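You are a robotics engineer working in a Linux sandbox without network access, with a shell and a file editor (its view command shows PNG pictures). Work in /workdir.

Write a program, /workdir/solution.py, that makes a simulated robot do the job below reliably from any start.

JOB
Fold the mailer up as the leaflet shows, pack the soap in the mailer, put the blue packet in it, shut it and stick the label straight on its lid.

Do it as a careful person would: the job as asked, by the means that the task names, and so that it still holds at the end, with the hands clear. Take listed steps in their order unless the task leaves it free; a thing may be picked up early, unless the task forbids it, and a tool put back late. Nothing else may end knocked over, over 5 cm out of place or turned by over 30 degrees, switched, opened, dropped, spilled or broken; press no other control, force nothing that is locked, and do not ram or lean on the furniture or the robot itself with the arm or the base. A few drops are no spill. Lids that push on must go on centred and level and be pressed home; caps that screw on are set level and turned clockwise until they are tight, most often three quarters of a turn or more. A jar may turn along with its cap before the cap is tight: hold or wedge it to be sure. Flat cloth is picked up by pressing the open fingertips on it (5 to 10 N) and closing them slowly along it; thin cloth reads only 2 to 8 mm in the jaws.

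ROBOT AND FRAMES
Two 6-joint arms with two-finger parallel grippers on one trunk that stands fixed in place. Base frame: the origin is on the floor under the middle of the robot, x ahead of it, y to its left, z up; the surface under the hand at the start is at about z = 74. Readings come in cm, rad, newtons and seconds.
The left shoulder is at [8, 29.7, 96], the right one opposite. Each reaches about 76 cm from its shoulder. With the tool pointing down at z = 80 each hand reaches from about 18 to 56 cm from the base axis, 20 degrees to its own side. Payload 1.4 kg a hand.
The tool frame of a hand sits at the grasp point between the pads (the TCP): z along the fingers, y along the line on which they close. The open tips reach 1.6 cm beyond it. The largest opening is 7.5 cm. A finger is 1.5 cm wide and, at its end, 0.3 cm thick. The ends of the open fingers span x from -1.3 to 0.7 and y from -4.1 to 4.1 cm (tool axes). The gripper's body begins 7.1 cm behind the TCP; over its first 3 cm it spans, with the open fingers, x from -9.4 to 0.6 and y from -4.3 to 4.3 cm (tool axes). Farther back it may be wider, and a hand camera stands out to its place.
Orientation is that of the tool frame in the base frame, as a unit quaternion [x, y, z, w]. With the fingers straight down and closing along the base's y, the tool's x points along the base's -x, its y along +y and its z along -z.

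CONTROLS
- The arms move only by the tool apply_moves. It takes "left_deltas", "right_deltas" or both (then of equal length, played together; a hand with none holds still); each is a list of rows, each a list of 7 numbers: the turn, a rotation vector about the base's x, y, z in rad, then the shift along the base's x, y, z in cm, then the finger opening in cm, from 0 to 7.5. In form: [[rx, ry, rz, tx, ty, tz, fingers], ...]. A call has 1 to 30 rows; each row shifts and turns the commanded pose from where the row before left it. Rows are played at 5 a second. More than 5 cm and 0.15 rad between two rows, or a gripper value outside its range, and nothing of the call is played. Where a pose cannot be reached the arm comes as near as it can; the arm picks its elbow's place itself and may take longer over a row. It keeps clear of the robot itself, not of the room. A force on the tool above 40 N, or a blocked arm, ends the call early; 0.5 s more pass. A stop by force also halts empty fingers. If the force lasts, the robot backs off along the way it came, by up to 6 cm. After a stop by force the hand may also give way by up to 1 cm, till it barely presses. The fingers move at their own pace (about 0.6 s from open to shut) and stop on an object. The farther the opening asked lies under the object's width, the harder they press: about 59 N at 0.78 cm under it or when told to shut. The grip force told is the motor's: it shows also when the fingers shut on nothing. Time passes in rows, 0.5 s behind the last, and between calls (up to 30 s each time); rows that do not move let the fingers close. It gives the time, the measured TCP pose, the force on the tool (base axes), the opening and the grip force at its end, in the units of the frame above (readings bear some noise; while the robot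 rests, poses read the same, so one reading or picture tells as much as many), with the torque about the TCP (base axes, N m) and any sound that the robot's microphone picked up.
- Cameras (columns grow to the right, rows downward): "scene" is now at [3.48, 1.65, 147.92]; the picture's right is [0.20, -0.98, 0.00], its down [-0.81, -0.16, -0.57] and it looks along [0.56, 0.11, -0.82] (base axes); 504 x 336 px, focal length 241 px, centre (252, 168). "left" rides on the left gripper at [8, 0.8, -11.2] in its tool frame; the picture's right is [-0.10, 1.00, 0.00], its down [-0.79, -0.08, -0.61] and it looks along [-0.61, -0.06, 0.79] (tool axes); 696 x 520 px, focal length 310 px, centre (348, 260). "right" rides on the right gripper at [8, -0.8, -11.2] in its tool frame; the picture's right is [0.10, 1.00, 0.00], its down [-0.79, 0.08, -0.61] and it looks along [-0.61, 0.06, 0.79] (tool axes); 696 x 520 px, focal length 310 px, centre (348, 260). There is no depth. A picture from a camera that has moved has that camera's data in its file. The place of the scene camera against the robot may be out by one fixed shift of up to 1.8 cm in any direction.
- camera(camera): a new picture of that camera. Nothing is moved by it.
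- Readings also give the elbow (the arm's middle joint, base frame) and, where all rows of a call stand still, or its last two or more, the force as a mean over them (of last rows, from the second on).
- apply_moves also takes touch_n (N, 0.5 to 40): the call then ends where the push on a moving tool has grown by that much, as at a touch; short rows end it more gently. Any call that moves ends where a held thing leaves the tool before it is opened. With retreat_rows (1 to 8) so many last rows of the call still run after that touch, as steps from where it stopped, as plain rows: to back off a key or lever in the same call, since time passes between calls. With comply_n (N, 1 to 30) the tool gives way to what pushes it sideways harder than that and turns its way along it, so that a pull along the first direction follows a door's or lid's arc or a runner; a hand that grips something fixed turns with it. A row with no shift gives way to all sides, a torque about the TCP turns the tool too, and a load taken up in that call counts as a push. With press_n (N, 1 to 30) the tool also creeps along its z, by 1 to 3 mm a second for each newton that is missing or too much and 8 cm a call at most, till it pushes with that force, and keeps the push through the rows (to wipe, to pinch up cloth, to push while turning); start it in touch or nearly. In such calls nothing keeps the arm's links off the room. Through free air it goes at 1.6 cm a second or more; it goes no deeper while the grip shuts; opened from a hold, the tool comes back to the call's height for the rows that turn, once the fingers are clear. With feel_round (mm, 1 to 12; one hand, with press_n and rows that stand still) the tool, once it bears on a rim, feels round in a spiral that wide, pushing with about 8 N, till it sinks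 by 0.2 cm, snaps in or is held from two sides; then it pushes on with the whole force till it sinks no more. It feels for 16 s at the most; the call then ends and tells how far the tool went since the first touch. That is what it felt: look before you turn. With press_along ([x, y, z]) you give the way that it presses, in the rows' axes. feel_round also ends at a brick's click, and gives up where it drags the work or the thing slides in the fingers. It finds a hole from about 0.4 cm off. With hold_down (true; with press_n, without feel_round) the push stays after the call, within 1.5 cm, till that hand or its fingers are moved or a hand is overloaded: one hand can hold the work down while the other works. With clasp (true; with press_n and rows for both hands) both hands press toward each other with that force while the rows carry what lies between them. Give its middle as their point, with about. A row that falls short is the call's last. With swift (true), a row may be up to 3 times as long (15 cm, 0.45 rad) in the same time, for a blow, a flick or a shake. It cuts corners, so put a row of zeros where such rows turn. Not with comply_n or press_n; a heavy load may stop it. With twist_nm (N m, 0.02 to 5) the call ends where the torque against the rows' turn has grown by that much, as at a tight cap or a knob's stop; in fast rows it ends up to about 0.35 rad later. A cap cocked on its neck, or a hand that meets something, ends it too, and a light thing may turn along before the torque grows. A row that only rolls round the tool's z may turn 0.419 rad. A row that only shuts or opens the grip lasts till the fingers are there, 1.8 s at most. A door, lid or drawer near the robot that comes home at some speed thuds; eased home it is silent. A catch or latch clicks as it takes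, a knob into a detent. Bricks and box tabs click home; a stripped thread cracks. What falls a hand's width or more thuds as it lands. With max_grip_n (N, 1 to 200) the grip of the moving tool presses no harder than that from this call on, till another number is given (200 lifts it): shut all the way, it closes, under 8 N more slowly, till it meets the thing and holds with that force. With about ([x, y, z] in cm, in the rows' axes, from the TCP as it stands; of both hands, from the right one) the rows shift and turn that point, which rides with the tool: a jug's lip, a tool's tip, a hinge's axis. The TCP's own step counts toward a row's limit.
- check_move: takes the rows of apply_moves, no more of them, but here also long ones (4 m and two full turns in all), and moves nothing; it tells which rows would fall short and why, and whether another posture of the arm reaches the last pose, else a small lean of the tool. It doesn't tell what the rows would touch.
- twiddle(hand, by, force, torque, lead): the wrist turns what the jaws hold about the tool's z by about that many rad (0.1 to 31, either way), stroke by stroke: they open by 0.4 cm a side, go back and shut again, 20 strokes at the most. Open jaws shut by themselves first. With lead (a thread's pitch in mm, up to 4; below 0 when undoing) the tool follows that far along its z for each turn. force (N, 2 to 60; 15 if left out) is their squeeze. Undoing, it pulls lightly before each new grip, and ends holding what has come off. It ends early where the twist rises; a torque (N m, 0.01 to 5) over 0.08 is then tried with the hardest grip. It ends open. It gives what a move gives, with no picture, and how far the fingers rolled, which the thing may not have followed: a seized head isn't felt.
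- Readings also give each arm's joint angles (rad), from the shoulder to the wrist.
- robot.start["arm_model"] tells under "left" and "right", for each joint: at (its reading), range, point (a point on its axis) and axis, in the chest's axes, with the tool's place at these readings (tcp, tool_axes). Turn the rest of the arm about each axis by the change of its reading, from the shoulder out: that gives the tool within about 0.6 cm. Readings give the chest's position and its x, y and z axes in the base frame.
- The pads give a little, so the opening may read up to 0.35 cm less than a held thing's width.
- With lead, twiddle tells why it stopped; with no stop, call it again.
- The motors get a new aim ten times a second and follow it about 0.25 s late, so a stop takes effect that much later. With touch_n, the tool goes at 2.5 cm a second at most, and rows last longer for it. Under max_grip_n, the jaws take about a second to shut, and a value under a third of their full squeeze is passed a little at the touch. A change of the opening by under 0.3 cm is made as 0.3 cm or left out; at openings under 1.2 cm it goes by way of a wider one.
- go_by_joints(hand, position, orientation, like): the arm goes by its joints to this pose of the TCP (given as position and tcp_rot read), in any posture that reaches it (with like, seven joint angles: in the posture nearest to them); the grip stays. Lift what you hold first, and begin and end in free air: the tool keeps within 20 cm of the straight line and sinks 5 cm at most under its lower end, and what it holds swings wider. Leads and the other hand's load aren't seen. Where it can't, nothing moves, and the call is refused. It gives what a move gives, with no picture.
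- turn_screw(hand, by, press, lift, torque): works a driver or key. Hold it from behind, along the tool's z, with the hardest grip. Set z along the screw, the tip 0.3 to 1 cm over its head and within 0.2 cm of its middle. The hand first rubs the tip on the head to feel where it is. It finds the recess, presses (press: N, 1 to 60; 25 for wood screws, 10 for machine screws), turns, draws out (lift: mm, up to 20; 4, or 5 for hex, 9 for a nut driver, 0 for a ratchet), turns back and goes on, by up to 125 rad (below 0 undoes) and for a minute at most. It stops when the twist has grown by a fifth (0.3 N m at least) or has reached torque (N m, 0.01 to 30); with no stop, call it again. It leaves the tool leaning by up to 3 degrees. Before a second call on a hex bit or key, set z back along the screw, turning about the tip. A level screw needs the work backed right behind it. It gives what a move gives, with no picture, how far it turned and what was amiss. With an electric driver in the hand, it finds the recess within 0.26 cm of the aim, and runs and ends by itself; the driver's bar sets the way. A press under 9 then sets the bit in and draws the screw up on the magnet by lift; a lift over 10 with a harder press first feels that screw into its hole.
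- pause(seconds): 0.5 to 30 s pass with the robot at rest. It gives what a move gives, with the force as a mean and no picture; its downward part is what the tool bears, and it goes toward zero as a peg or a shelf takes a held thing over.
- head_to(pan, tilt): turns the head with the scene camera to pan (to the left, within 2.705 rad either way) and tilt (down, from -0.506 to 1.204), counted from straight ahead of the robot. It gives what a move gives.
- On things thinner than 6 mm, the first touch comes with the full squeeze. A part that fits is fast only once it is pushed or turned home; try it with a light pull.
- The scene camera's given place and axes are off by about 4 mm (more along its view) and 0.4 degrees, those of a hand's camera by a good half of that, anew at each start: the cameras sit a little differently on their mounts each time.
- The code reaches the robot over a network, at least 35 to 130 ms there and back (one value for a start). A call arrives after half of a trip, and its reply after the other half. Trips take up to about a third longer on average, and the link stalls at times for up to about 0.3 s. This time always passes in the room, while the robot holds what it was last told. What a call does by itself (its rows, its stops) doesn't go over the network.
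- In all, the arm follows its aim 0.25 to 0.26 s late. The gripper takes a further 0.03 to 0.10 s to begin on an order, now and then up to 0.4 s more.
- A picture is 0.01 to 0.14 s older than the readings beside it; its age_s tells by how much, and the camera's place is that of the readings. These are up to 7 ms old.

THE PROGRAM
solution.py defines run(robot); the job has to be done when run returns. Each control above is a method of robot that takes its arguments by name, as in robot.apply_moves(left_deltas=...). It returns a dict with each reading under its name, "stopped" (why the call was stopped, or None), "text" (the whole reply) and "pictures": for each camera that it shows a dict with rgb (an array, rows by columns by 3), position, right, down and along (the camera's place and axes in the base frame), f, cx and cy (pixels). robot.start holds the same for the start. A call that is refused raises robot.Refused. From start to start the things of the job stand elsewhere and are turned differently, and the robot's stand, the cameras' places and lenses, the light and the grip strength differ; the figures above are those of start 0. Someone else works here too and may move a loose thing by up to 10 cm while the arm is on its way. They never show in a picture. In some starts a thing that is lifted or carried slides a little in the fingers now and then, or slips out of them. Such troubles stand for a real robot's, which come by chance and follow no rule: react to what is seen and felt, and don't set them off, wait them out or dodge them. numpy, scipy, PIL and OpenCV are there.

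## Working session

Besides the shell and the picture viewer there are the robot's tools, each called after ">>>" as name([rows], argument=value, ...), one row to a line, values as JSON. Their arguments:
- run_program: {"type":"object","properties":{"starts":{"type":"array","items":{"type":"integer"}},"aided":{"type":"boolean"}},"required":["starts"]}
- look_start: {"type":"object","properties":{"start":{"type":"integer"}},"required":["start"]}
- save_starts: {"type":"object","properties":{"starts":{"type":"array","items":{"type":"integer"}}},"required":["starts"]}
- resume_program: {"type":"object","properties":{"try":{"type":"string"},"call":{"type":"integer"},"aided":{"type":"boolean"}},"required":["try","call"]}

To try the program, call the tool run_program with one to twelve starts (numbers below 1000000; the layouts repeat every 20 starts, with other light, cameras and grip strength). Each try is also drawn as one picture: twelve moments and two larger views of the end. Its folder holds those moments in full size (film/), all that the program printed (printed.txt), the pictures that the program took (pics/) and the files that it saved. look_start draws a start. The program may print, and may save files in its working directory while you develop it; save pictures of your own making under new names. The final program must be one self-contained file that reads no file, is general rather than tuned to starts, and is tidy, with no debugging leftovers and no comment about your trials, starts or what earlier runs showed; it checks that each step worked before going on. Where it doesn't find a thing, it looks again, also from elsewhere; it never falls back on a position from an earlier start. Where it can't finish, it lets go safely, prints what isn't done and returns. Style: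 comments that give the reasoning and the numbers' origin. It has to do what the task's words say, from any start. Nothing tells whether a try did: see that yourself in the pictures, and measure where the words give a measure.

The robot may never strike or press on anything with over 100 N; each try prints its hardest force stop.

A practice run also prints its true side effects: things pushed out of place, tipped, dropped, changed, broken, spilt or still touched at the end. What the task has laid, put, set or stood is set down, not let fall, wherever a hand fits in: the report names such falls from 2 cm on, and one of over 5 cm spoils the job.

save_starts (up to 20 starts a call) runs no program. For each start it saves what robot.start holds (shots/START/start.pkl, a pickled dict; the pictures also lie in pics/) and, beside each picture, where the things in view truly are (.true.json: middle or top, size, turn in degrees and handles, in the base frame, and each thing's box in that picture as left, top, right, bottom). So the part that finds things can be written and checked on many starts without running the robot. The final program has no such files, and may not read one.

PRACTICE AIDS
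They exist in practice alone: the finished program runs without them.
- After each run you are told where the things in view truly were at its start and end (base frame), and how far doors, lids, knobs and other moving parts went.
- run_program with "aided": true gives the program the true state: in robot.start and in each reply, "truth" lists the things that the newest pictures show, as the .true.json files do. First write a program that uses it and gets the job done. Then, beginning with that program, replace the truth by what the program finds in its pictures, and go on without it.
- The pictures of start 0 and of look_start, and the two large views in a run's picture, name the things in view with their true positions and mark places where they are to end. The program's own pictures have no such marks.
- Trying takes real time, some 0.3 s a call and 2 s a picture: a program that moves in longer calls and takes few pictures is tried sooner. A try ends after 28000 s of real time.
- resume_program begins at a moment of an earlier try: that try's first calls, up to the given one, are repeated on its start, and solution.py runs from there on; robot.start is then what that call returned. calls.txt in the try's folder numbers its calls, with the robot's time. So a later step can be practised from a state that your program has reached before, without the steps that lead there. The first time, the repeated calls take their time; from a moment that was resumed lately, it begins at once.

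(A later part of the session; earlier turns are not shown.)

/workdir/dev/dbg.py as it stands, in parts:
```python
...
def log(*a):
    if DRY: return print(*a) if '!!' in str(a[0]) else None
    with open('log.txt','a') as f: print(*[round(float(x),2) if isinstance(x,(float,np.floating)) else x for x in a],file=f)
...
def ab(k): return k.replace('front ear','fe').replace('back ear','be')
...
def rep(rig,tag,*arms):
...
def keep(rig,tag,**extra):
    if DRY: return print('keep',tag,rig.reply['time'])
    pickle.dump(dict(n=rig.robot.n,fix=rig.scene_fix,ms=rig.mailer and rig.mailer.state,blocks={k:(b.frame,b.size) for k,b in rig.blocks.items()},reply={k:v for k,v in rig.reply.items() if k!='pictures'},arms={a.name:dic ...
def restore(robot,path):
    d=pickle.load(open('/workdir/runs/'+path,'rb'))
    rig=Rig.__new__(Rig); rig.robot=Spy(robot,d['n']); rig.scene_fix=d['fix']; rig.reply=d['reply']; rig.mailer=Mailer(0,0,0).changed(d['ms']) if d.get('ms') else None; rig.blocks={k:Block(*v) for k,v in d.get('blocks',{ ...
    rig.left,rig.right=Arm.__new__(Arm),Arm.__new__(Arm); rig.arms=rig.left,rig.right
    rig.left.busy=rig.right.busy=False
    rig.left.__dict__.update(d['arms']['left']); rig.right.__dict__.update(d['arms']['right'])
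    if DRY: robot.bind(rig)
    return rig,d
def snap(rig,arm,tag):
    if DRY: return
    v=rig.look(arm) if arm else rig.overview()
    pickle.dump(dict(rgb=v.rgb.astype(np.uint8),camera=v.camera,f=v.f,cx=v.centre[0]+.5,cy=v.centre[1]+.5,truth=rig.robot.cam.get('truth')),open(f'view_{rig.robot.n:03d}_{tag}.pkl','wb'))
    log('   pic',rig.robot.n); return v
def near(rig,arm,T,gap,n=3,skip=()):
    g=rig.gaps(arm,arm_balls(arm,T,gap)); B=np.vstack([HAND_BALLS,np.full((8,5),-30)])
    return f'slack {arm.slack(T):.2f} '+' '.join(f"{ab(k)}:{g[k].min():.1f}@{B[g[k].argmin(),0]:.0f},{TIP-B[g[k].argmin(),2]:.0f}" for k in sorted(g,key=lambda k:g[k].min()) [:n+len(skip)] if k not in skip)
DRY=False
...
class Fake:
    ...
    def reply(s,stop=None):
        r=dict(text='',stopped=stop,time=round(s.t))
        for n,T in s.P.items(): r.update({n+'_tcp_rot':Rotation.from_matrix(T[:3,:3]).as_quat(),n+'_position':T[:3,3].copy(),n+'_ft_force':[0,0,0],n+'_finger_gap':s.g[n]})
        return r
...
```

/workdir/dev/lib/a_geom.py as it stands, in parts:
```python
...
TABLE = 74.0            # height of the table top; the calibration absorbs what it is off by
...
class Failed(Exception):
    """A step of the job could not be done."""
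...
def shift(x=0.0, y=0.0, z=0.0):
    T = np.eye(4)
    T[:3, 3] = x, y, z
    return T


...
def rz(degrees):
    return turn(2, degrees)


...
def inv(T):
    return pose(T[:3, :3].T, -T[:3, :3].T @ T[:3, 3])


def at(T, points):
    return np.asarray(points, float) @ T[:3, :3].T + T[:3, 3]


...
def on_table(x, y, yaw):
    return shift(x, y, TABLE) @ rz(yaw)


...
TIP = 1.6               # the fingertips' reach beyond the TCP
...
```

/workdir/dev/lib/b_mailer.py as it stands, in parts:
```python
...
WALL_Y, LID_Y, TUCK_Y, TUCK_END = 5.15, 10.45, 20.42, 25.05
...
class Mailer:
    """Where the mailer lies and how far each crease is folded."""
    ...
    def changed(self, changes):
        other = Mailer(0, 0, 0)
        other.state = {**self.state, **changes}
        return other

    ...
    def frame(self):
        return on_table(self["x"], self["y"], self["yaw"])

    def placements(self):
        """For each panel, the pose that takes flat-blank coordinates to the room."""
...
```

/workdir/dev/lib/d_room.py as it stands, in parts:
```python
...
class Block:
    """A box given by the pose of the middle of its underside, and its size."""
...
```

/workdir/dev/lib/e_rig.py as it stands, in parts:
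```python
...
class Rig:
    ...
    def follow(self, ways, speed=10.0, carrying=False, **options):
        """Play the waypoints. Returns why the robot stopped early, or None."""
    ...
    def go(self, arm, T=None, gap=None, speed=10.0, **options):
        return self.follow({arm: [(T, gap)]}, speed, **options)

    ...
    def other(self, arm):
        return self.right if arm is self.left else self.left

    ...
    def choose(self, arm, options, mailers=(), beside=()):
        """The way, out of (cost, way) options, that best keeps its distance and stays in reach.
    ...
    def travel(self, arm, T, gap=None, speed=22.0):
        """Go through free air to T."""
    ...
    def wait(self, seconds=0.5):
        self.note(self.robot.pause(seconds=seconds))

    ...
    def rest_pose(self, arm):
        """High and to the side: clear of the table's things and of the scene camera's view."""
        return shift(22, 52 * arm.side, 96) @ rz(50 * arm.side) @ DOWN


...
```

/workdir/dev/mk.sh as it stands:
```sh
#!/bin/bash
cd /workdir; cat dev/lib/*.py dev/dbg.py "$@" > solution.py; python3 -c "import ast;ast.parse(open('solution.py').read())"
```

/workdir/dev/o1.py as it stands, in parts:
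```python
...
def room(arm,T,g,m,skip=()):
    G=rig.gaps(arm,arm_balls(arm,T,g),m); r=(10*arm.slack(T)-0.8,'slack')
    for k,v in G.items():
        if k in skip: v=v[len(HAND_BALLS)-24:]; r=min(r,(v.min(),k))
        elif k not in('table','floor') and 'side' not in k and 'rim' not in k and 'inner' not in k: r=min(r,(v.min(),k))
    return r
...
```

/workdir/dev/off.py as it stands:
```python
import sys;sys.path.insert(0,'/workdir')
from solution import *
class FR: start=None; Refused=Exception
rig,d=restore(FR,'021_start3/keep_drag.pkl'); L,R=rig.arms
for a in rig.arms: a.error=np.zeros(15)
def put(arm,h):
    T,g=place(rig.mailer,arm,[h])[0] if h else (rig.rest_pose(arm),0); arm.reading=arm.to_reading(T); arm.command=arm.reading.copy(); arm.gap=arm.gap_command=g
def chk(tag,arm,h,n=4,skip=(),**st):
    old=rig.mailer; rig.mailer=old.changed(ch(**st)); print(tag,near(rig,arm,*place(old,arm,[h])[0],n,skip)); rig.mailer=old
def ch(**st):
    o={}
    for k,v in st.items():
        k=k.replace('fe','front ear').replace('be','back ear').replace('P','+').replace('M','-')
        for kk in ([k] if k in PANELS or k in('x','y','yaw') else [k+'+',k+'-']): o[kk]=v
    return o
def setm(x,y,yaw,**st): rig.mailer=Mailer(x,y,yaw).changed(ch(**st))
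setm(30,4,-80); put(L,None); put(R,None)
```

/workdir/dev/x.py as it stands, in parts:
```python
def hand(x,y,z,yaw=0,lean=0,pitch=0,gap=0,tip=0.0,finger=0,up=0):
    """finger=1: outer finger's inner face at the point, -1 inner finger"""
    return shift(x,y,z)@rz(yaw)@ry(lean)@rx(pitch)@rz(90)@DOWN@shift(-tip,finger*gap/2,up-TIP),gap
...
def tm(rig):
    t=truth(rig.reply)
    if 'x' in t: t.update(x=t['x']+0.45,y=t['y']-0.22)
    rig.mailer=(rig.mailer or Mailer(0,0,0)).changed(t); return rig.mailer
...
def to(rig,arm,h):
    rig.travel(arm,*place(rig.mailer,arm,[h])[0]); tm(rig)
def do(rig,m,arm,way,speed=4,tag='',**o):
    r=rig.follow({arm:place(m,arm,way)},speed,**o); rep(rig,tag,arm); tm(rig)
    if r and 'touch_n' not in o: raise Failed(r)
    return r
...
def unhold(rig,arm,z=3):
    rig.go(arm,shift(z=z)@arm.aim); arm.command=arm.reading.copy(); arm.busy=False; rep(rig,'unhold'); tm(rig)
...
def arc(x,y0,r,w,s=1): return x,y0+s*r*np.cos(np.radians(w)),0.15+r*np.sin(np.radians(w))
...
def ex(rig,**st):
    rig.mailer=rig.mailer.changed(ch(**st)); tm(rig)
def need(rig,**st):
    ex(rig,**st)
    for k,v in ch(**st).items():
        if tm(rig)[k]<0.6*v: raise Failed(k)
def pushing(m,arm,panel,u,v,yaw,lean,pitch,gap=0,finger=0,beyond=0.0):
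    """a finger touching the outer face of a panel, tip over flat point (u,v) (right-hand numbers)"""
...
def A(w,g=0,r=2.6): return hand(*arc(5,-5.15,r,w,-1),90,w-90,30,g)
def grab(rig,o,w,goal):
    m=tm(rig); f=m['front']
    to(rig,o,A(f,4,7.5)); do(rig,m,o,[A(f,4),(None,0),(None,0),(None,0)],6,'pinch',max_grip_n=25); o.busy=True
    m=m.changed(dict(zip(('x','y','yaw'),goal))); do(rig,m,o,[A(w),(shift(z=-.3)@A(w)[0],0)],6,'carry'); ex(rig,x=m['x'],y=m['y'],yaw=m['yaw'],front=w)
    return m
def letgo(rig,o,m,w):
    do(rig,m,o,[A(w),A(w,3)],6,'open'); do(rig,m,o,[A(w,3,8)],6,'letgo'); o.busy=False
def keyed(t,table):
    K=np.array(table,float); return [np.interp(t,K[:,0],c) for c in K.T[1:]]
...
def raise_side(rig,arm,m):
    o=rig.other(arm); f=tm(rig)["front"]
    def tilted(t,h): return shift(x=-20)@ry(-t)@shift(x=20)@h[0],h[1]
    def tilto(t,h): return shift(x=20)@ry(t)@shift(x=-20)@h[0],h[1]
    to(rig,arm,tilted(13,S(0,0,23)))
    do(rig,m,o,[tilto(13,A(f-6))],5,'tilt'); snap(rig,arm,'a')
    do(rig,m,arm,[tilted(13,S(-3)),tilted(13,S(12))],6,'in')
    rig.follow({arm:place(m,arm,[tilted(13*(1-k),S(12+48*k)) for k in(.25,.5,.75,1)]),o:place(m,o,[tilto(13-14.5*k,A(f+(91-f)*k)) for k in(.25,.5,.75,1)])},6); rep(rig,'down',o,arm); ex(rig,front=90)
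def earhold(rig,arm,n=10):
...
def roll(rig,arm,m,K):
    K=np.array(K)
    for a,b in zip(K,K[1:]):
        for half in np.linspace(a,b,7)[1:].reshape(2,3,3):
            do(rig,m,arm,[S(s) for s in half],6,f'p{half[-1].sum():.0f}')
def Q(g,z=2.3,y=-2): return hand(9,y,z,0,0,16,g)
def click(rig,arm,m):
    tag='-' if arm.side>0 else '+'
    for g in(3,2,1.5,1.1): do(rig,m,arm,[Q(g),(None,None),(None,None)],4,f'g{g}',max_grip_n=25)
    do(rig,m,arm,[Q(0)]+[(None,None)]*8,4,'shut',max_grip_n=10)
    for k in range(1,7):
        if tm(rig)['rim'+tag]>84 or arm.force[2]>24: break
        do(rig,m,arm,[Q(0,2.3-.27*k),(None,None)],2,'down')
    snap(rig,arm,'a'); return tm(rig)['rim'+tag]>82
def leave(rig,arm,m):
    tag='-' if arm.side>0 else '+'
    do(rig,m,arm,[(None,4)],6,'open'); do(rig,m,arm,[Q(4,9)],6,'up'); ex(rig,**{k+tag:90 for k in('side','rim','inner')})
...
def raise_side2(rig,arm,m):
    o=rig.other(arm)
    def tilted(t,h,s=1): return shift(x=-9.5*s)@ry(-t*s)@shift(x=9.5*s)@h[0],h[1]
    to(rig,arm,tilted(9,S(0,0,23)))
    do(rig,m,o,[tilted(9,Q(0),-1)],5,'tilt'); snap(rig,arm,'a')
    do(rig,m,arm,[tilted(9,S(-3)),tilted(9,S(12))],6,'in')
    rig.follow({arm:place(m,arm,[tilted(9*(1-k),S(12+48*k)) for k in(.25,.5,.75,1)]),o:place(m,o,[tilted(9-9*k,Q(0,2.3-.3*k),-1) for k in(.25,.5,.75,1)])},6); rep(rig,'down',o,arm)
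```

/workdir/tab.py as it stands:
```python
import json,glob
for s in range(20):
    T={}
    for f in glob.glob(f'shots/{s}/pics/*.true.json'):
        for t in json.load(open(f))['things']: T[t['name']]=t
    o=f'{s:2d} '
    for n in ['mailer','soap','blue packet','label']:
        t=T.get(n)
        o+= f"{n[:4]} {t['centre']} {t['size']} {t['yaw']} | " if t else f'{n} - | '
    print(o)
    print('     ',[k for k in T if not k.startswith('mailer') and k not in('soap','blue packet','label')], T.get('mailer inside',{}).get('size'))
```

```bash
cd /workdir
cat dev/o1.py; cat > dev/o5.py <<'E'
from o1 import *
BOX=dict(front=90,back=90,fe=90,be=90,side=90,rim=90,inner=90)
def LP(g=0,d=0): return hand(6.3+d,5.15,9.3+d,90,0,55,g)
mode=sys.argv[2]
KW=[0,50,95,142]
def score(p,show=False,least=-9):
    worst=9; P=p.reshape(-1,3); tot=0
    for arm in ((L,) if mode=='wing' else (R,)):
        setm(39,4,-90,tuck=84,**BOX); tag='+' if arm is R else '-'
        put(rig.other(arm),A(90) if mode=='wing' else LP())
        rig.blocks=dict(leaflet=Block(on_table(61,0,0),(8,60,21))); out=[]
        pan,u,v=('wing'+tag,11.9,15.3) if mode=='wing' else ('tuck',3,24.2)
        for w in (142,120,95,-20,0,25,50,72,108,132):
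            m=rig.mailer.changed({pan:w}); o=[np.interp(w,KW,P[:,i]) for i in range(3)]
            T,g=pushing(m,arm,pan,u,v,*o); r=room(arm,T,g,m.changed({pan:max(w,0)}),(pan,))
            q=at(inv(m.placements()[pan])@T,[0,0,TIP]); r=min(r,(2.9+1.5*q[2],'off'))
            out.append((w,f'{w}:{r[0]:.1f}{ab(r[1])[:4]}|')); worst=min(worst,r[0]); tot+=min(r[0],2)
            if worst+0.5<least: return -9
        if show: print(*[s for _,s in sorted(out)])
    return worst+tot/50-0.002*np.abs(np.diff(P,axis=0)).sum()
rng=np.random.default_rng(int(sys.argv[1]))
for p0 in ([[0,40,0,0,40,20,0,45,30,0,45,45],[-90,0,-20,-90,10,-20,-90,20,-20,-90,35,-20],[90,0,40,90,-10,40,90,-20,40,90,-40,40]] if mode=='wing' else [[90,10,25,90,0,25,90,0,25,90,-10,25],[0,20,0,0,20,10,0,20,20,0,20,30]]):
    p=np.array(p0,float); s=score(p)
    for k in range(500):
        q=p+rng.normal(size=12)*([8,4,4]*4)*(rng.random(12)<.3); t=score(q,least=s)
        if t>s: p,s=q,t
    print(p.round().reshape(-1,3).tolist(),s); score(p,True)
setm(39,4,-90,**BOX); put(R,None); chk('LP',L,LP(),5); chk('LP',L,LP(),5,tuck=142);chk('LP',L,LP(3),5)
E
dev/mk.sh dev/x.py; cd dev; (python3 o5.py 0 wing > /tmp/w.txt 2>&1 &  python3 o5.py 0 tuck > /tmp/t.txt 2>&1; wait); cat /tmp/w.txt /tmp/t.txt; cd ..; python3 tab.py | cut -c1-200
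```

```text
from off import *
def room(arm,T,g,m,skip=()):
    G=rig.gaps(arm,arm_balls(arm,T,g),m); r=(10*arm.slack(T)-0.8,'slack')
    for k,v in G.items():
        if k in skip: v=v[len(HAND_BALLS)-24:]; r=min(r,(v.min(),k))
        elif k not in('table','floor') and 'side' not in k and 'rim' not in k and 'inner' not in k: r=min(r,(v.min(),k))
    return r
def path(arm,ear,keys,ws,u,v):
    tag='+' if arm is R else '-'; out=[]
    K=np.array(keys)
    for w in ws:
        m=rig.mailer.changed({ear+tag:w}); o=[np.interp(w,K[:,0],K[:,i]) for i in(1,2,3)]
        T,g=pushing(m,arm,ear+tag,u,v,*o); r=room(arm,T,g,m.changed({ear+tag:max(w,0)}),(ear+tag,)); out.append(f'{w}:{r[0]:.1f}{ab(r[1])[:5]}')
    return ' '.join(out)
if __name__=='__main__':
  for yaw in(-99,-90):
    setm(34.4,4.9,yaw,back=81,front=78)
    for keys in([(30,45,35,20),(100,90,-20,25)],[(30,20,38,15),(100,20,0,32)],[(30,0,38,15),(110,0,0,32)],[(30,30,35,15),(70,30,20,30),(130,30,-5,32)]):
        print(yaw,keys)
        for a in(L,R): print('   ',path(a,'back ear',keys,range(-25,150,14),12.7,7.4))
[[-1.0, 45.0, 3.0], [2.0, 48.0, 28.0], [2.0, 48.0, 44.0], [2.0, 58.0, 50.0]] 1.6817231746216263
-20:1.4off| 0:1.7off| 25:1.8off| 50:1.9off| 72:2.1off| 95:2.3off| 108:2.5off| 120:2.4tuck| 132:2.1tuck| 142:1.8lid|
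[[-81.0, -10.0, -25.0], [-80.0, 1.0, -28.0], [-81.0, 26.0, -29.0], [-93.0, 56.0, -33.0]] 2.1999435409990755
-20:2.0off| 0:2.3off| 25:2.2off| 50:2.0off| 72:2.0off| 95:2.1off| 108:2.2off| 120:2.4off| 132:2.3tuck| 142:2.0lid|
[[99.0, 8.0, 42.0], [101.0, -5.0, 45.0], [101.0, -36.0, 43.0], [82.0, -57.0, 41.0]] 2.1702287241786604
-20:2.0off| 0:2.2off| 25:2.0off| 50:2.0off| 72:2.0off| 95:2.2off| 108:2.2tuck| 120:2.0tuck| 132:2.0tuck| 142:2.0tuck|
LP slack 0.60 lid:-0.2@-1,0 wing-:-0.2@-1,6 tuck:-0.2@-4,5 back:3.4@1,0 rim-:3.7@1,0
LP slack 0.60 tuck:-0.5@-3,4 lid:-0.2@-1,0 wing-:-0.2@-1,6 back:3.4@1,0 rim-:3.7@1,0
LP slack 0.60 lid:1.3@-1,0 wing-:1.3@-1,6 tuck:1.3@-4,5 back:3.7@1,0 rim-:3.7@1,0
[[90.0, 10.0, 39.0], [78.0, 1.0, 37.0], [77.0, -2.0, 35.0], [76.0, -3.0, 36.0]] 2.087136612786051
-20:1.8off| 0:2.2off| 25:2.2off| 50:2.2off| 72:2.3off| 95:2.4off| 108:2.4off| 120:2.4off| 132:2.3lid| 142:1.8lid|
[[10.0, 42.0, -0.0], [-1.0, 28.0, 0.0], [-1.0, 25.0, 28.0], [-1.0, 25.0, 33.0]] 1.8899691833820937
-20:1.6off| 0:1.9off| 25:2.0off| 50:2.2off| 72:2.4off| 95:2.5off| 108:2.7off| 120:2.4lid| 132:2.0lid| 142:1.6lid|
LP slack 0.60 lid:-0.2@-1,0 wing-:-0.2@-1,6 tuck:-0.2@-4,5 back:3.4@1,0 rim-:3.7@1,0
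LP slack 0.60 tuck:-0.5@-3,4 lid:-0.2@-1,0 wing-:-0.2@-1,6 back:3.4@1,0 rim-:3.7@1,0
LP slack 0.60 lid:1.3@-1,0 wing-:1.3@-1,6 tuck:1.3@-4,5 back:3.7@1,0 rim-:3.7@1,0
 0 mail [51.2, 6.8, 74.1] [18.6, 10.3, 0.3] 37.0 | soap [44.0, 39.6, 74.9] [8.5, 5.2, 1.9] 64.0 | blue [59.2, 44.9, 74.8] [6.0, 4.2, 1.7] 0.0 | labe [54.4, -24.5, 81.5] [5.0, 7.5, 0.0] -110.0 | 
      [] [14.2, 7.6]
 1 mail [39.9, 10.6, 74.1] [18.6, 10.3, 0.3] 81.0 | soap [35.4, 48.7, 74.9] [8.5, 5.2, 1.9] 86.0 | blue [31.9, 33.8, 74.8] [6.0, 4.2, 1.7] 36.0 | labe [34.0, -24.0, 81.5] [5.0, 7.5, 0.0] -110.0 | 
      ['label feeder', 'bottle cap'] [14.2, 7.6]
 2 mail [33.8, 5.0, 74.1] [18.6, 10.3, 0.3] -72.0 | soap [31.0, 49.6, 74.9] [8.5, 5.2, 1.9] 72.0 | blue [49.9, 28.8, 74.8] [6.0, 4.2, 1.7] -59.0 | labe [52.2, -25.3, 81.5] [5.0, 7.5, 0.0] -88.0 | 
      [] [14.2, 7.6]
 3 mail [37.1, 0.1, 74.1] [18.6, 10.3, 0.3] -84.0 | soap [57.1, 25.3, 74.9] [8.5, 5.2, 1.9] -99.0 | blue [35.8, 36.7, 74.8] [6.0, 4.2, 1.7] -66.0 | labe [54.3, -26.1, 81.5] [5.0, 7.5, 0.0] -86.0 | 
      [] [14.2, 7.6]
 4 mail [41.8, 13.7, 74.1] [18.6, 10.3, 0.3] -76.0 | soap [52.6, 47.2, 74.9] [8.5, 5.2, 1.9] 104.0 | blue [52.7, 35.8, 74.8] [6.0, 4.2, 1.7] -166.0 | labe [41.8, -21.0, 81.5] [5.0, 7.5, 0.0] -69.0 | 
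      ['label feeder'] [14.2, 7.6]
 5 mail [51.5, 0.7, 74.1] [18.6, 10.3, 0.3] 112.0 | soap [45.6, 39.4, 74.9] [8.5, 5.2, 1.9] -132.0 | blue [36.3, 23.8, 74.8] [6.0, 4.2, 1.7] -73.0 | labe [49.3, -33.8, 81.5] [5.0, 7.5, 0.0] -103.0 | 
      [] [14.2, 7.6]
 6 mail [41.2, -10.7, 74.1] [18.6, 10.3, 0.3] 129.0 | soap [40.1, 23.2, 74.9] [8.5, 5.2, 1.9] -146.0 | blue [48.3, 36.2, 74.8] [6.0, 4.2, 1.7] -116.0 | labe [56.8, -36.5, 81.5] [5.0, 7.5, 0.0] -128.0 
      [] [14.2, 7.6]
 7 mail [39.9, -0.3, 74.2] [18.6, 10.3, 0.3] -70.0 | soap [32.6, 39.2, 74.9] [8.5, 5.2, 1.9] -1.0 | blue [68.9, 31.7, 74.8] [6.0, 4.2, 1.7] -19.0 | labe [52.2, -21.8, 81.5] [5.0, 7.5, 0.0] -82.0 | 
      ['bottle cap'] [14.2, 7.6]
 8 mail [33.2, -1.6, 74.1] [18.6, 10.3, 0.3] 135.0 | soap [35.6, 38.7, 74.9] [8.5, 5.2, 1.9] -123.0 | blue [47.4, 26.3, 74.8] [6.0, 4.2, 1.7] -37.0 | labe [39.8, -30.1, 81.5] [5.0, 7.5, 0.0] -97.0 | 
      [] [14.2, 7.6]
 9 mail [33.5, -1.5, 74.1] [18.6, 10.3, 0.3] -135.0 | soap [43.5, 25.7, 74.9] [8.5, 5.2, 1.9] -119.0 | blue [27.2, 27.4, 74.8] [6.0, 4.2, 1.7] -166.0 | labe [45.2, -34.3, 81.5] [5.0, 7.5, 0.0] -74.0 |
      [] [14.2, 7.6]
10 mail [27.3, -8.6, 74.1] [18.6, 10.3, 0.3] -91.0 | soap [46.9, 10.6, 74.9] [8.5, 5.2, 1.9] 84.0 | blue [37.5, 18.0, 74.8] [6.0, 4.2, 1.7] -68.0 | labe [44.8, -46.1, 81.5] [5.0, 7.5, 0.0] -84.0 | 
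      ['folded red t-shirt'] [14.2, 7.6]
11 mail [41.8, -10.1, 74.1] [18.6, 10.3, 0.3] -33.0 | soap [51.7, 29.8, 74.9] [8.5, 5.2, 1.9] 121.0 | blue [29.4, 7.4, 74.8] [6.0, 4.2, 1.7] 67.0 | labe [36.6, -40.2, 81.5] [5.0, 7.5, 0.0] -60.0 | 
      ['label feeder'] [14.2, 7.6]
12 mail [48.4, -17.4, 74.1] [18.6, 10.3, 0.3] -16.0 | soap [32.8, 33.6, 74.9] [8.5, 5.2, 1.9] -144.0 | blue [30.4, 2.0, 74.8] [6.0, 4.2, 1.7] -117.0 | labe [53.7, -37.1, 81.5] [5.0, 7.5, 0.0] -79.0 | 
      [] [14.2, 7.6]
13 mail [37.9, 12.6, 74.1] [18.6, 10.3, 0.3] -71.0 | soap [28.6, 44.7, 74.9] [8.5, 5.2, 1.9] -161.0 | blue [45.7, 39.8, 74.8] [6.0, 4.2, 1.7] -179.0 | labe [32.6, -28.8, 81.5] [5.0, 7.5, 0.0] -79.0 | 
      [] [14.2, 7.6]
14 mail [38.5, 2.7, 74.1] [18.6, 10.3, 0.3] -78.0 | soap [32.8, 30.0, 74.9] [8.5, 5.2, 1.9] 158.0 | blue [51.0, 23.3, 74.8] [6.0, 4.2, 1.7] 52.0 | labe [46.1, -30.4, 81.5] [5.0, 7.5, 0.0] -126.0 | 
      [] [14.2, 7.6]
15 mail [32.3, -1.2, 74.1] [18.6, 10.3, 0.3] -81.0 | soap [47.5, 18.2, 74.9] [8.5, 5.2, 1.9] -152.0 | blue [36.8, 23.0, 74.8] [6.0, 4.2, 1.7] 12.0 | labe [42.2, -24.4, 81.5] [5.0, 7.5, 0.0] -114.0 | 
      [] [14.2, 7.6]
16 mail [40.5, -1.2, 74.1] [18.6, 10.3, 0.3] 103.0 | soap [33.6, 25.2, 74.9] [8.5, 5.2, 1.9] 144.0 | blue [44.2, 38.6, 74.8] [6.0, 4.2, 1.7] 23.0 | labe [31.6, -42.2, 81.5] [5.0, 7.5, 0.0] -96.0 | 
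      [] [14.2, 7.6]
17 mail [29.0, 12.3, 74.1] [18.6, 10.3, 0.3] -71.0 | soap [48.9, 42.1, 74.9] [8.5, 5.2, 1.9] -27.0 | blue [38.9, 35.6, 74.8] [6.0, 4.2, 1.7] -82.0 | labe [36.7, -18.0, 81.5] [5.0, 7.5, 0.0] -58.0 | 
      ['label feeder'] [14.2, 7.6]
18 mail [35.2, -0.6, 74.1] [18.6, 10.3, 0.3] -115.0 | soap [28.8, 42.2, 74.9] [8.5, 5.2, 1.9] 43.0 | blue [44.0, 27.0, 74.8] [6.0, 4.2, 1.7] 45.0 | labe [40.4, -26.1, 81.5] [5.0, 7.5, 0.0] -108.0 | 
      ['label feeder', 'bottle cap'] [14.2, 7.6]
19 mail [37.3, -0.4, 74.1] [18.6, 10.3, 0.3] -142.0 | soap [53.5, 24.1, 74.9] [8.5, 5.2, 1.9] 136.0 | blue [31.6, 21.1, 74.8] [6.0, 4.2, 1.7] 125.0 | labe [33.5, -31.4, 81.5] [5.0, 7.5, 0.0] -70.0 | 
      ['label feeder'] [14.2, 7.6]
```

```bash
cd /workdir; python3 - <<'E'
s=open('dev/x.py').read()
a=s.index("def click"); b=s.index("def leave")
s=s[:a]+'''def heard(rig): return 'click' in rig.reply['text'] or DRY
def click(rig,arm,m):
    for g,z in((3,1.9),(2.2,1.5),(1.0,2.2)): do(rig,m,arm,[Q(g,z),(None,None)],3,f'g{g}',max_grip_n=45)
    ok=heard(rig)
    do(rig,m,arm,[Q(0)]+[(None,None)]*6,4,'shut',max_grip_n=10); ok|=heard(rig)
    for k in range(1,4):
        if ok: break
        do(rig,m,arm,[Q(0,2.3-.5*k),(None,None)],2,'down'); ok|=heard(rig)
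    snap(rig,arm,'a')
    if not ok: raise Failed('click')
'''+s[b:]
s+='''def true_thing(rig,name):
    if DRY: return {'soap':on_table(57.1,25.3,-99),'blue packet':on_table(35.8,36.7,-66),'label':on_table(54.3,-26.1,-86)}[name]
    snap(rig,None,'a'); t,=[t for t in rig.robot.cam['truth'] if t['name']==name]
    return on_table(t['centre'][0]+.45,t['centre'][1]-.22,t['yaw'])
def transfer(rig,arm,P,size,across,goals):
    """across: 0 = fingers close along the thing's x, 90 = along its y"""
    width=size[across//90]; opts=[]
    for flip in(0,180):
        for pitch in range(-30,46,15):
            for lean in(0,5,-5,10,-10):
                G=hand(0,0,0.45+0.8*abs(np.sin(np.radians(pitch)))+width/2*abs(np.sin(np.radians(lean))),across+flip,lean,pitch)[0]
                opts+=[(0.02*abs(pitch-10)+0.08*abs(lean),[(P@G,7.5),(g@G,width+.8),(shift(z=6)@g@G,width+.8)]) for g in goals]
    (A_,_),(B,gap),_=rig.choose(arm,opts); log('   ',near(rig,arm,B,gap,4))
    rig.travel(arm,shift(z=5)@A_,7.5); snap(rig,arm,'a'); rig.go(arm,A_,speed=8)
    rig.follow({arm:[(None,0)]*8},max_grip_n=10); rep(rig,'grip',arm); arm.busy=True
    rig.go(arm,shift(z=8)@A_,carrying=True); snap(rig,arm,'a')
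    rig.travel(arm,shift(z=7.5)@B,speed=15); snap(rig,arm,'a'); rig.go(arm,shift(z=.8)@B,speed=8); rig.go(arm,shift(z=-.5)@B,speed=1.5,touch_n=4); rep(rig,'set',arm)
    rig.follow({arm:[(None,gap)]*2}); rig.go(arm,shift(z=7)@B); rep(rig,'packed',arm); snap(rig,arm,'a'); arm.busy=False; tm(rig)
def overfold(rig,arm,panel,u,v,K,off,rest=84,start=-18):
    m=tm(rig); way=[pushing(m.changed({panel:w}),arm,panel,u,v,*keyed(w,K)) for w in [start,*range(0,150,18),150]]; T,g=way[0]
    rig.travel(arm,shift(*m.frame[:3,:3]@(np.array(off)*[-arm.side,1,1]))@T,g); rig.go(arm,T,speed=6)
    for k in(1,4,7): rig.follow({arm:way[k:k+3+k//7]},7); rep(rig,panel,*rig.arms)
    need(rig,**{panel:120}); rig.wait(6); snap(rig,None,'a')
    rig.follow({arm:way[:3:-1]},8); ex(rig,**{panel:rest})
    rig.go(arm,shift(*m.frame[:3,:3]@(np.array(off)*[-arm.side,1,1]))@arm.aim); rep(rig,'up'); tm(rig)
def LP(g=0,d=0): return hand(6.3+d,5.15,9.3+.5*d,90,0,72,g)
WING=[(0,95,8,42),(50,95,-5,42),(95,95,-36,42),(142,85,-55,42)]
def flaps(rig):
    L,R=rig.arms; m=tm(rig)
    to(rig,L,LP(4,7)); do(rig,m,L,[LP(4)],8,'in'); do(rig,m,L,[(None,0)]*5,6,'pinch',max_grip_n=40); do(rig,m,L,[(shift(z=-.5)@LP()[0],0)],6,'down'); L.busy=True
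    overfold(rig,R,'wing+',11.9,15.3,WING,(3,0,1))
    overfold(rig,R,'tuck',3,24.0,[(0,90,10,38),(50,80,0,36),(142,80,-3,36)],(0,0,3)); keep(rig,'tuck')
    do(rig,m,L,[LP()],6,'up'); do(rig,m,L,[(None,3)],6,'open'); do(rig,m,L,[LP(3,8)],8,'out'); L.busy=False
    m=grab(rig,R,90,(39,4,-90))
    overfold(rig,L,'wing-',11.9,15.3,WING,(3,0,1)); letgo(rig,R,m,90); keep(rig,'flaps')
def roof(lid,tuck,e,d=3.3,x=2.5,pitch=20):
    P=Mailer(0,0,0).changed(dict(back=90,lid=lid,tuck=tuck)).placements()
    a,b=at(P['tuck'],[x,TUCK_Y+d,0]),at(P['lid'],[x,TUCK_Y-e,0]); v=b-a
    return hand(*((a+b)/2-[0,0,TABLE]),90,-np.degrees(np.arctan2(v[2],v[1])),pitch,np.linalg.norm(v))
def shut(rig,arm):
    m=tm(rig); T,g=roof(0,84,1.5)
    to(rig,arm,(shift(0,.6,3)@T,g+1)); do(rig,m,arm,[(shift(0,.6,.3)@T,g+1)],6,'at')
    for st in((5,100,1.8),(15,104,2),(25,106,2.3),(35,108,2.7),(45,110,3.1),(55,113,3.5),(63,114,3.8),(70,110,3.8)):
        do(rig,m,arm,[roof(*st)],5,f'lid{st[0]}',max_grip_n=25)
        if st[0] in(25,63): snap(rig,arm,'a')
    ex(rig,lid=70,tuck=100)
    P=lambda w,e: hand(*arc(2.5,5.15,9.97-e,90-w,-1)+np.array([0,0,5.45+.25]),90,-10,20,4.5,0,1)
    for w in(74,82,90): do(rig,m,arm,[P(w,3.5)],4,f'lid{w}')
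    do(rig,m,arm,[P(97,3.5)],1,'home',touch_n=12); snap(rig,arm,'a'); rig.wait(5)
    do(rig,m,arm,[(shift(z=8)@P(90,3.5)[0],4.5)],5,'up'); ex(rig,lid=90,tuck=90); snap(rig,arm,'a'); rig.wait(3); rep(rig,'shut'); keep(rig,'shut')
'''
open('dev/x.py','w').write(s)
E
cat > dev/e.py <<'E'
@guarded
def run(robot):
    rig,d=restore(robot,'041_start3/keep_ears.pkl'); L,R=rig.arms; m=tm(rig).changed(dict(x=39,y=4,yaw=-90))
    raise_side(rig,R,m); roll(rig,R,m,[(60,0,0),(92,15,12),(92,60,20)]); R.busy=True; ex(rig,sideP=90,rimP=60,innerP=20)
    letgo(rig,L,m,90); earhold(rig,L)
    roll(rig,R,m,[(92,60,20),(92,92,30),(92,92,65)])
    click(rig,R,m); ex(rig,rimP=90,innerP=90); do(rig,m,R,[(None,2)],4,'open'); do(rig,m,R,[Q(2),(None,0),(None,0),(None,0)],4,'shut',max_grip_n=15)
    unhold(rig,L,5); rig.mailer=rig.mailer.changed(dict(back=90))
    raise_side2(rig,L,m); roll(rig,L,m,[(60,0,0),(92,15,12),(92,92,25),(92,92,65)]); click(rig,L,m); leave(rig,L,m); leave(rig,R,m); L.busy=R.busy=False
    for a in rig.arms: rig.travel(a,rig.rest_pose(a))
    soap,packet=true_thing(rig,'soap'),true_thing(rig,'blue packet'); rig.wait(); m=tm(rig); keep(rig,'side2',soap=soap,packet=packet)
    transfer(rig,L,soap,(8.5,5.2,1.9),90,[m.frame@shift(2.55,0,.3)@rz(a) for a in(0,180)]); m=tm(rig)
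    transfer(rig,L,packet,(6,4.2,1.7),0,[m.frame@shift(-4.6,0,.3)@rz(a) for a in(90,-90)]); keep(rig,'packed')
    flaps(rig); shut(rig,R)
E
dev/dry
```

```text
Traceback (most recent call last):
  File "<string>", line 2, in <module>
    import solution as s; s.DRY=True; s.run(s.Fake())
  File "/workdir/solution.py", line 934, in g
    try: f(robot)
  File "/workdir/solution.py", line 1194, in run
    transfer(rig,L,soap,(8.5,5.2,1.9),90,[m.frame@shift(2.55,0,.3)@rz(a) for a in(0,180)]); m=tm(rig)
  File "/workdir/solution.py", line 1146, in transfer
    rig.travel(arm,shift(z=5)@A_,7.5); snap(rig,arm,'a'); rig.go(arm,A_,speed=8)
  File "/workdir/solution.py", line 721, in travel
    raise Failed(f"a place is out of the {arm.name} hand's reach")
solution.Failed: a place is out of the left hand's reach
keep side2 77
```

```bash
cd /workdir; python3 - <<'E'
s=open('dev/x.py').read()
s=s.replace("(shift(z=6)@g@G,width+.8)]) for g in goals]","(shift(z=7.5)@g@G,width+.8),(P@G@shift(z=-6),7.5)]) for g in goals]")
s=s.replace("(A_,_),(B,gap),_=rig.choose","(A_,_),(B,gap),_,(U,_)=rig.choose")
s=s.replace("rig.travel(arm,shift(z=5)@A_,7.5)","rig.travel(arm,U,7.5)").replace("rig.go(arm,shift(z=8)@A_,carrying=True)","rig.go(arm,U,carrying=True)")
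open('dev/x.py','w').write(s)
E
dev/dry
```

```text
Traceback (most recent call last):
  File "<string>", line 2, in <module>
    import solution as s; s.DRY=True; s.run(s.Fake())
  File "/workdir/solution.py", line 934, in g
    try: f(robot)
  File "/workdir/solution.py", line 1196, in run
    flaps(rig); shut(rig,R)
  File "/workdir/solution.py", line 1164, in flaps
    overfold(rig,R,'tuck',3,24.0,[(0,90,10,38),(50,80,0,36),(142,80,-3,36)],(0,0,3)); keep(rig,'tuck')
  File "/workdir/solution.py", line 1153, in overfold
    rig.travel(arm,shift(*m.frame[:3,:3]@(np.array(off)*[-arm.side,1,1]))@T,g); rig.go(arm,T,speed=6)
  File "/workdir/solution.py", line 721, in travel
    raise Failed(f"a place is out of the {arm.name} hand's reach")
solution.Failed: a place is out of the right hand's reach
keep side2 77
keep packed 123
```

```bash
cd /workdir; sed -i "s/overfold(rig,R,'tuck',3,24.0,\[(0,90,10,38),(50,80,0,36),(142,80,-3,36)\],(0,0,3))/overfold(rig,R,'tuck',3,23.9,[(0,90,0,45),(50,80,0,36),(142,80,-3,36)],(1,0,2.5),start=-10)/" dev/x.py; dev/dry
```

```text
Traceback (most recent call last):
  File "<string>", line 2, in <module>
    import solution as s; s.DRY=True; s.run(s.Fake())
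  File "/workdir/solution.py", line 934, in g
    try: f(robot)
  File "/workdir/solution.py", line 1196, in run
    flaps(rig); shut(rig,R)
  File "/workdir/solution.py", line 1174, in shut
    to(rig,arm,(shift(0,.6,3)@T,g+1)); do(rig,m,arm,[(shift(0,.6,.3)@T,g+1)],6,'at')
  File "/workdir/solution.py", line 961, in to
    rig.travel(arm,*place(rig.mailer,arm,[h])[0]); tm(rig)
  File "/workdir/solution.py", line 721, in travel
    raise Failed(f"a place is out of the {arm.name} hand's reach")
solution.Failed: a place is out of the right hand's reach
keep side2 77
keep packed 123
keep tuck 172
keep flaps 204
```

```bash
cd /workdir; python3 - <<'E'
s=open('dev/x.py').read()
s=s.replace("d=3.3,x=2.5,pitch=20","d=3.3,x=2.5,pitch=30")
s=s.replace("T,g=roof(0,84,1.5)","T,g=roof(0,106,1.0)").replace("(shift(0,.6,3)@T,g+1)); do(rig,m,arm,[(shift(0,.6,.3)@T,g+1)],6,'at')","(shift(0,.5,3.2)@T,g+1)); do(rig,m,arm,[(shift(0,.5,0)@T,g+1)],6,'at')")
s=s.replace("((5,100,1.8),(15,104,2),(25,106,2.3),(35,108,2.7)","((5,106,1.4),(15,106,2),(25,107,2.5),(35,108,2.9)")
open('dev/x.py','w').write(s)
E
dev/dry
```

```text
keep side2 77
keep packed 123
keep tuck 172
keep flaps 204
keep shut 234
```

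>>> resume_program(try="041_start3", call=165, aided=true)

```text
start 3: the program ran to its end; ended at 462 s after 32 calls; force stops 0; side effects: pk box left front ear is still touched; pk box left back ear is still touched; pk box right side is still touched; pk box right inner is still touched; pk box flap is still touched; picture: runs/044_start3/film.png
truly, at the start (base frame, cm): mailer middle [37.1, 0.1, 74.1], turned -84.0 degrees; soap middle [57.1, 25.3, 74.9], turned -99.0 degrees; mailer inside top [37.5, 0.1, 74.3], turned -84.0 degrees; blue packet middle [35.8, 36.7, 74.8], turned -66.0 degrees; label middle [54.3, -26.1, 81.5], turned -86.0 degrees; mailer right front ear middle [30.6, -11.9, 74.1], turned to -0.0 degrees (shut 90.0, open 0.0); mailer right outer wall middle [38.3, -11.8, 74.1], turned to -0.0 degrees (shut 90.0, open 0.0); mailer front wall middle [29.3, -0.7, 74.1], turned to 0.0 degrees (shut 90.0, open 0.0); mailer right wall top middle [38.7, -14.8, 74.1], turned to -0.0 degrees (shut 90.0, open 0.0); mailer right inner wall middle [39.0, -17.7, 74.1], turned to 0.0 degrees (shut 90.0, open 0.0); mailer right back ear middle [45.9, -10.2, 74.1], turned to 0.0 degrees (shut 90.0, open 0.0); mailer left inner wall middle [35.2, 17.9, 74.1], turned to -0.0 degrees (shut 90.0, open 0.0); mailer back wall middle [44.8, 0.9, 74.1], turned to -0.0 degrees (shut 90.0, open 0.0); mailer left wall top middle [35.5, 15.0, 74.1], turned to -0.0 degrees (shut 90.0, open 0.0); mailer left outer wall middle [35.8, 12.0, 74.1], turned to -0.0 degrees (shut 90.0, open 0.0); mailer left front ear middle [28.3, 10.4, 74.1], turned to -0.0 degrees (shut 90.0, open 0.0)
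truly, at the end (base frame, cm): mailer middle [39.3, 4.2, 74.1], turned -90.0 degrees; soap middle [57.1, 25.3, 74.9], turned -99.0 degrees; mailer inside top [39.7, 4.2, 74.3], turned -90.0 degrees; blue packet middle [35.8, 36.7, 74.8], turned -66.0 degrees; label middle [54.3, -26.1, 81.5], turned -86.0 degrees; mailer right front ear middle [36.4, -4.8, 76.6], turned to 89.5 degrees (shut 90.0, open 0.0); mailer right inner wall middle [39.3, -4.5, 77.1], turned to 108.1 degrees (shut 90.0, open 0.0); mailer right outer wall middle [39.3, -5.1, 76.8], turned to 90.0 degrees (shut 90.0, open 0.0); mailer right wall top middle [39.3, -4.8, 79.6], turned to 72.0 degrees (shut 90.0, open 0.0); mailer left back ear middle [42.1, 13.7, 76.6], turned to 79.0 degrees (shut 90.0, open 0.0); mailer left front ear middle [36.3, 13.6, 76.6], turned to 79.8 degrees (shut 90.0, open 0.0); mailer right back ear middle [42.2, -4.8, 76.6], turned to 89.5 degrees (shut 90.0, open 0.0); mailer left outer wall middle [39.2, 16.2, 74.2], turned to 1.0 degrees (shut 90.0, open 0.0); mailer left lid wing middle [44.3, 14.4, 84.5], turned to 0.2 degrees (shut 90.0, open 0.0); mailer left wall top middle [39.2, 19.2, 74.3], turned to 1.1 degrees (shut 90.0, open 0.0); mailer front wall middle [34.1, 4.2, 76.8], turned to 90.3 degrees (shut 90.0, open 0.0)
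truly, parts that move: mailer right front ear turns from 90 (shut) to 0 (open) degrees: -0 at the start, -0 to 90.1 on the way, 89.5 at the end; mailer right outer wall turns from 90 (shut) to 0 (open) degrees: -0 at the start, -0 to 90.5 on the way, 90 at the end; mailer front wall turns from 90 (shut) to 0 (open) degrees: 0 at the start, 0 to 90.7 on the way, 90.3 at the end; mailer right wall top turns from 90 (shut) to 0 (open) degrees: -0 at the start, -0.2 to 99.1 on the way, 72 at the end; mailer right inner wall turns from 90 (shut) to 0 (open) degrees: 0 at the start, 0 to 109.5 on the way, 108.1 at the end; mailer right back ear turns from 90 (shut) to 0 (open) degrees: 0 at the start, 0 to 97.5 on the way, 89.5 at the end; mailer left inner wall turns from 90 (shut) to 0 (open) degrees: -0 at the start, -0.1 to 0.8 on the way, 0.8 at the end; mailer back wall turns from 90 (shut) to 0 (open) degrees: -0 at the start, -0 to 75.2 on the way, 75.2 at the end
```

```bash
cd /workdir; dev/lg 200 170 | tail -n +21 | grep -v '^   pic'
```

```text
452 p249 r:e[0.0,0.0,0.0] 0.0 F[1,1,1] g4.5 | inner+=53 be-=85 stopped in row 3 (right hand): the held thing left the tool; the comma
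453 g3 r:e[0.4,0.6,0.2] 1.7 F[-1,0,1] g3.01 | inner+=60
455 g2.2 r:e[0.3,0.4,0.2] 1.1 F[-1,0,0] g2.18 | inner+=90 rim+=79
456 g1.0 r:e[0.3,0.3,-0.1] 0.7 F[1,1,-1] g1.03 | inner+=108 rim+=70 be-=81 fe-=82
458 shut r:e[0.2,0.2,-0.2] 0.5 F[1,1,-2] g0.88 |
459 down r:e[0.2,0.1,0.1] 0.4 F[-1,0,0] g0.88 |
460 down r:e[0.2,-0.0,0.4] 0.3 F[0,-1,8] g0.88 | be-=79
462 down r:e[0.1,0.0,0.8] 0.3 F[-2,-2,18] g0.88 |
    click(rig,R,m); ex(rig,rimP=90,innerP=90); do(rig,m,R,[(None,2)],4,'open'); do(rig,m,R,[Q(2),(None,0),(None,0),(None,0)],4,'shut',max_grip_n=15)
    ~~~~~^^^^^^^^^
  File "solution.py", line 1097, in click
    if not ok: raise Failed('click')
               ^^^^^^^^^^^^^^^^^^^^^
<run_path>.Failed: click
```

```bash
cd /workdir; python3 - <<'E'
s=open('dev/x.py').read()
a=s.index("def click"); b=s.index("def leave")
s=s[:a]+'''def click(rig,arm,m):
    for g,z in((3,1.9),(2.2,1.5),(1.35,2.2)): do(rig,m,arm,[Q(g,z),(None,None)],3,f'g{g}',max_grip_n=45)
    if heard(rig): return
    for n in(10,7,14):
        do(rig,m,arm,[Q(0)]+[(None,None)]*8,4,'shut',max_grip_n=n); log(rig.reply[arm.name+'_grasp_force'])
        for k in range(1,4):
            if heard(rig): break
            do(rig,m,arm,[Q(0,2.3-.5*k),(None,None)],2,'down')
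        if heard(rig): return snap(rig,arm,'a')
        do(rig,m,arm,[(None,1.5)],4,'open'); do(rig,m,arm,[Q(1.5)],4,'up')
    raise Failed('click')
'''+s[b:]
open('dev/x.py','w').write(s)
E
dev/dry
```

```text
keep side2 73
keep packed 119
keep tuck 168
keep flaps 200
keep shut 230
```

>>> resume_program(try="041_start3", call=165, aided=true)

```text
start 3: the program ran to its end; ended at 482 s after 45 calls; force stops 0; side effects: pk box left front ear is still touched; pk box left back ear is still touched; picture: runs/045_start3/film.png
truly, at the start (base frame, cm): mailer middle [37.1, 0.1, 74.1], turned -84.0 degrees; soap middle [57.1, 25.3, 74.9], turned -99.0 degrees; mailer inside top [37.5, 0.1, 74.3], turned -84.0 degrees; blue packet middle [35.8, 36.7, 74.8], turned -66.0 degrees; label middle [54.3, -26.1, 81.5], turned -86.0 degrees; mailer right front ear middle [30.6, -11.9, 74.1], turned to -0.0 degrees (shut 90.0, open 0.0); mailer right outer wall middle [38.3, -11.8, 74.1], turned to -0.0 degrees (shut 90.0, open 0.0); mailer front wall middle [29.3, -0.7, 74.1], turned to 0.0 degrees (shut 90.0, open 0.0); mailer right wall top middle [38.7, -14.8, 74.1], turned to -0.0 degrees (shut 90.0, open 0.0); mailer right inner wall middle [39.0, -17.7, 74.1], turned to 0.0 degrees (shut 90.0, open 0.0); mailer right back ear middle [45.9, -10.2, 74.1], turned to 0.0 degrees (shut 90.0, open 0.0); mailer left inner wall middle [35.2, 17.9, 74.1], turned to -0.0 degrees (shut 90.0, open 0.0); mailer back wall middle [44.8, 0.9, 74.1], turned to -0.0 degrees (shut 90.0, open 0.0); mailer left wall top middle [35.5, 15.0, 74.1], turned to -0.0 degrees (shut 90.0, open 0.0); mailer left outer wall middle [35.8, 12.0, 74.1], turned to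 -0.0 degrees (shut 90.0, open 0.0); mailer left front ear middle [28.3, 10.4, 74.1], turned to -0.0 degrees (shut 90.0, open 0.0)
truly, at the end (base frame, cm): mailer middle [38.8, 4.2, 74.1], turned -90.0 degrees; soap middle [57.1, 25.3, 74.9], turned -99.0 degrees; mailer inside top [39.2, 4.2, 74.3], turned -90.0 degrees; blue packet middle [35.8, 36.7, 74.8], turned -66.0 degrees; label middle [54.3, -26.1, 81.5], turned -86.0 degrees; mailer right front ear middle [35.9, -4.7, 76.6], turned to 89.5 degrees (shut 90.0, open 0.0); mailer right inner wall middle [38.8, -4.4, 77.0], turned to 97.6 degrees (shut 90.0, open 0.0); mailer right outer wall middle [38.8, -5.1, 76.8], turned to 89.5 degrees (shut 90.0, open 0.0); mailer right wall top middle [38.8, -4.8, 79.5], turned to 81.5 degrees (shut 90.0, open 0.0); mailer left front ear middle [36.0, 13.5, 76.6], turned to 83.2 degrees (shut 90.0, open 0.0); mailer left back ear middle [41.9, 13.4, 76.7], turned to 83.8 degrees (shut 90.0, open 0.0); mailer right back ear middle [41.7, -4.8, 76.7], turned to 89.4 degrees (shut 90.0, open 0.0); mailer left outer wall middle [38.9, 16.2, 74.2], turned to 1.0 degrees (shut 90.0, open 0.0); mailer left lid wing middle [44.3, 14.3, 84.5], turned to 0.2 degrees (shut 90.0, open 0.0); mailer left wall top middle [39.0, 19.2, 74.3], turned to 1.1 degrees (shut 90.0, open 0.0); mailer front wall middle [33.7, 4.3, 76.8], turned to 91.3 degrees (shut 90.0, open 0.0)
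truly, parts that move: mailer right front ear turns from 90 (shut) to 0 (open) degrees: -0 at the start, -0 to 90.1 on the way, 89.5 at the end; mailer right outer wall turns from 90 (shut) to 0 (open) degrees: -0 at the start, -0 to 90.5 on the way, 89.5 at the end; mailer front wall turns from 90 (shut) to 0 (open) degrees: 0 at the start, 0 to 91.3 on the way, 91.3 at the end; mailer right wall top turns from 90 (shut) to 0 (open) degrees: -0 at the start, -0.2 to 99.4 on the way, 81.5 at the end; mailer right inner wall turns from 90 (shut) to 0 (open) degrees: 0 at the start, 0 to 109.2 on the way, 97.6 at the end; mailer right back ear turns from 90 (shut) to 0 (open) degrees: 0 at the start, 0 to 97.5 on the way, 89.4 at the end; mailer left inner wall turns from 90 (shut) to 0 (open) degrees: -0 at the start, -0.1 to 0.9 on the way, 0.9 at the end; mailer back wall turns from 90 (shut) to 0 (open) degrees: -0 at the start, -0 to 75.3 on the way, 75.3 at the end
```

```bash
cd /workdir; dev/lg 200 170 | tail -n +21 | grep -v '^   pic'
```

```text
452 p249 r:e[0.1,0.7,0.1] 1.9 F[0,2,2] g4.62 | inner+=44
454 g3 r:e[0.1,0.8,0.0] 1.8 F[1,1,1] g3.04 | inner+=55
455 g2.2 r:e[0.0,0.6,0.3] 1.8 F[-1,0,10] g2.3 | inner+=62
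456 g1.35 r:e[-0.1,0.4,-0.2] 1.3 F[-1,0,1] g1.36 | inner+=100 rim+=73
459 shut r:e[-0.1,0.2,-0.2] 0.6 F[0,0,0] g0.88 | inner+=109
24.5
460 down r:e[-0.1,0.2,0.2] 0.4 F[-3,-1,7] g0.88 |
461 down r:e[-0.2,0.1,0.6] 0.4 F[-3,-1,17] g0.88 |
462 down r:e[-0.1,0.1,0.9] 0.3 F[-4,-2,24] g0.89 | inner+=101 rim+=79
464 open r:e[-0.2,-0.0,0.0] 0.5 F[-1,-1,1] g1.49 | inner+=99 heard: click
465 up r:e[-0.2,0.0,-0.2] 0.4 F[-1,0,0] g1.49 |
467 shut r:e[-0.2,0.1,-0.2] 0.4 F[1,0,0] g0.94 | rim+=81
7.4
469 down r:e[-0.2,0.1,0.2] 0.4 F[-2,-2,7] g0.94 |
470 down r:e[-0.2,0.1,0.3] 0.5 F[-2,-2,9] g0.94 |
471 down r:e[-0.1,0.1,0.4] 0.4 F[-1,0,9] g0.93 |
473 open r:e[-0.3,0.0,-0.1] 0.5 F[0,0,0] g1.53 |
474 up r:e[-0.2,0.1,-0.3] 0.3 F[1,0,-1] g1.53 |
476 shut r:e[-0.2,0.1,-0.2] 0.3 F[0,0,-1] g0.88 |
34.0
478 down r:e[-0.2,0.1,0.2] 0.4 F[-3,-2,7] g0.88 |
479 down r:e[-0.2,0.1,0.6] 0.5 F[-2,-1,15] g0.88 |
480 down r:e[-0.3,0.0,1.0] 0.6 F[-4,-2,27] g0.88 |
481 open r:e[-0.2,0.0,-0.1] 0.6 F[0,-1,1] g1.48 |
482 up r:e[-0.2,0.0,-0.3] 0.5 F[0,0,-1] g1.48 |
  File "solution.py", line 1191, in run
    click(rig,R,m); ex(rig,rimP=90,innerP=90); do(rig,m,R,[(None,2)],4,'open'); do(rig,m,R,[Q(2),(None,0),(None,0),(None,0)],4,'shut',max_grip_n=15)
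    ~~~~~^^^^^^^^^
  File "solution.py", line 1099, in click
    raise Failed('click')
<run_path>.Failed: click
```

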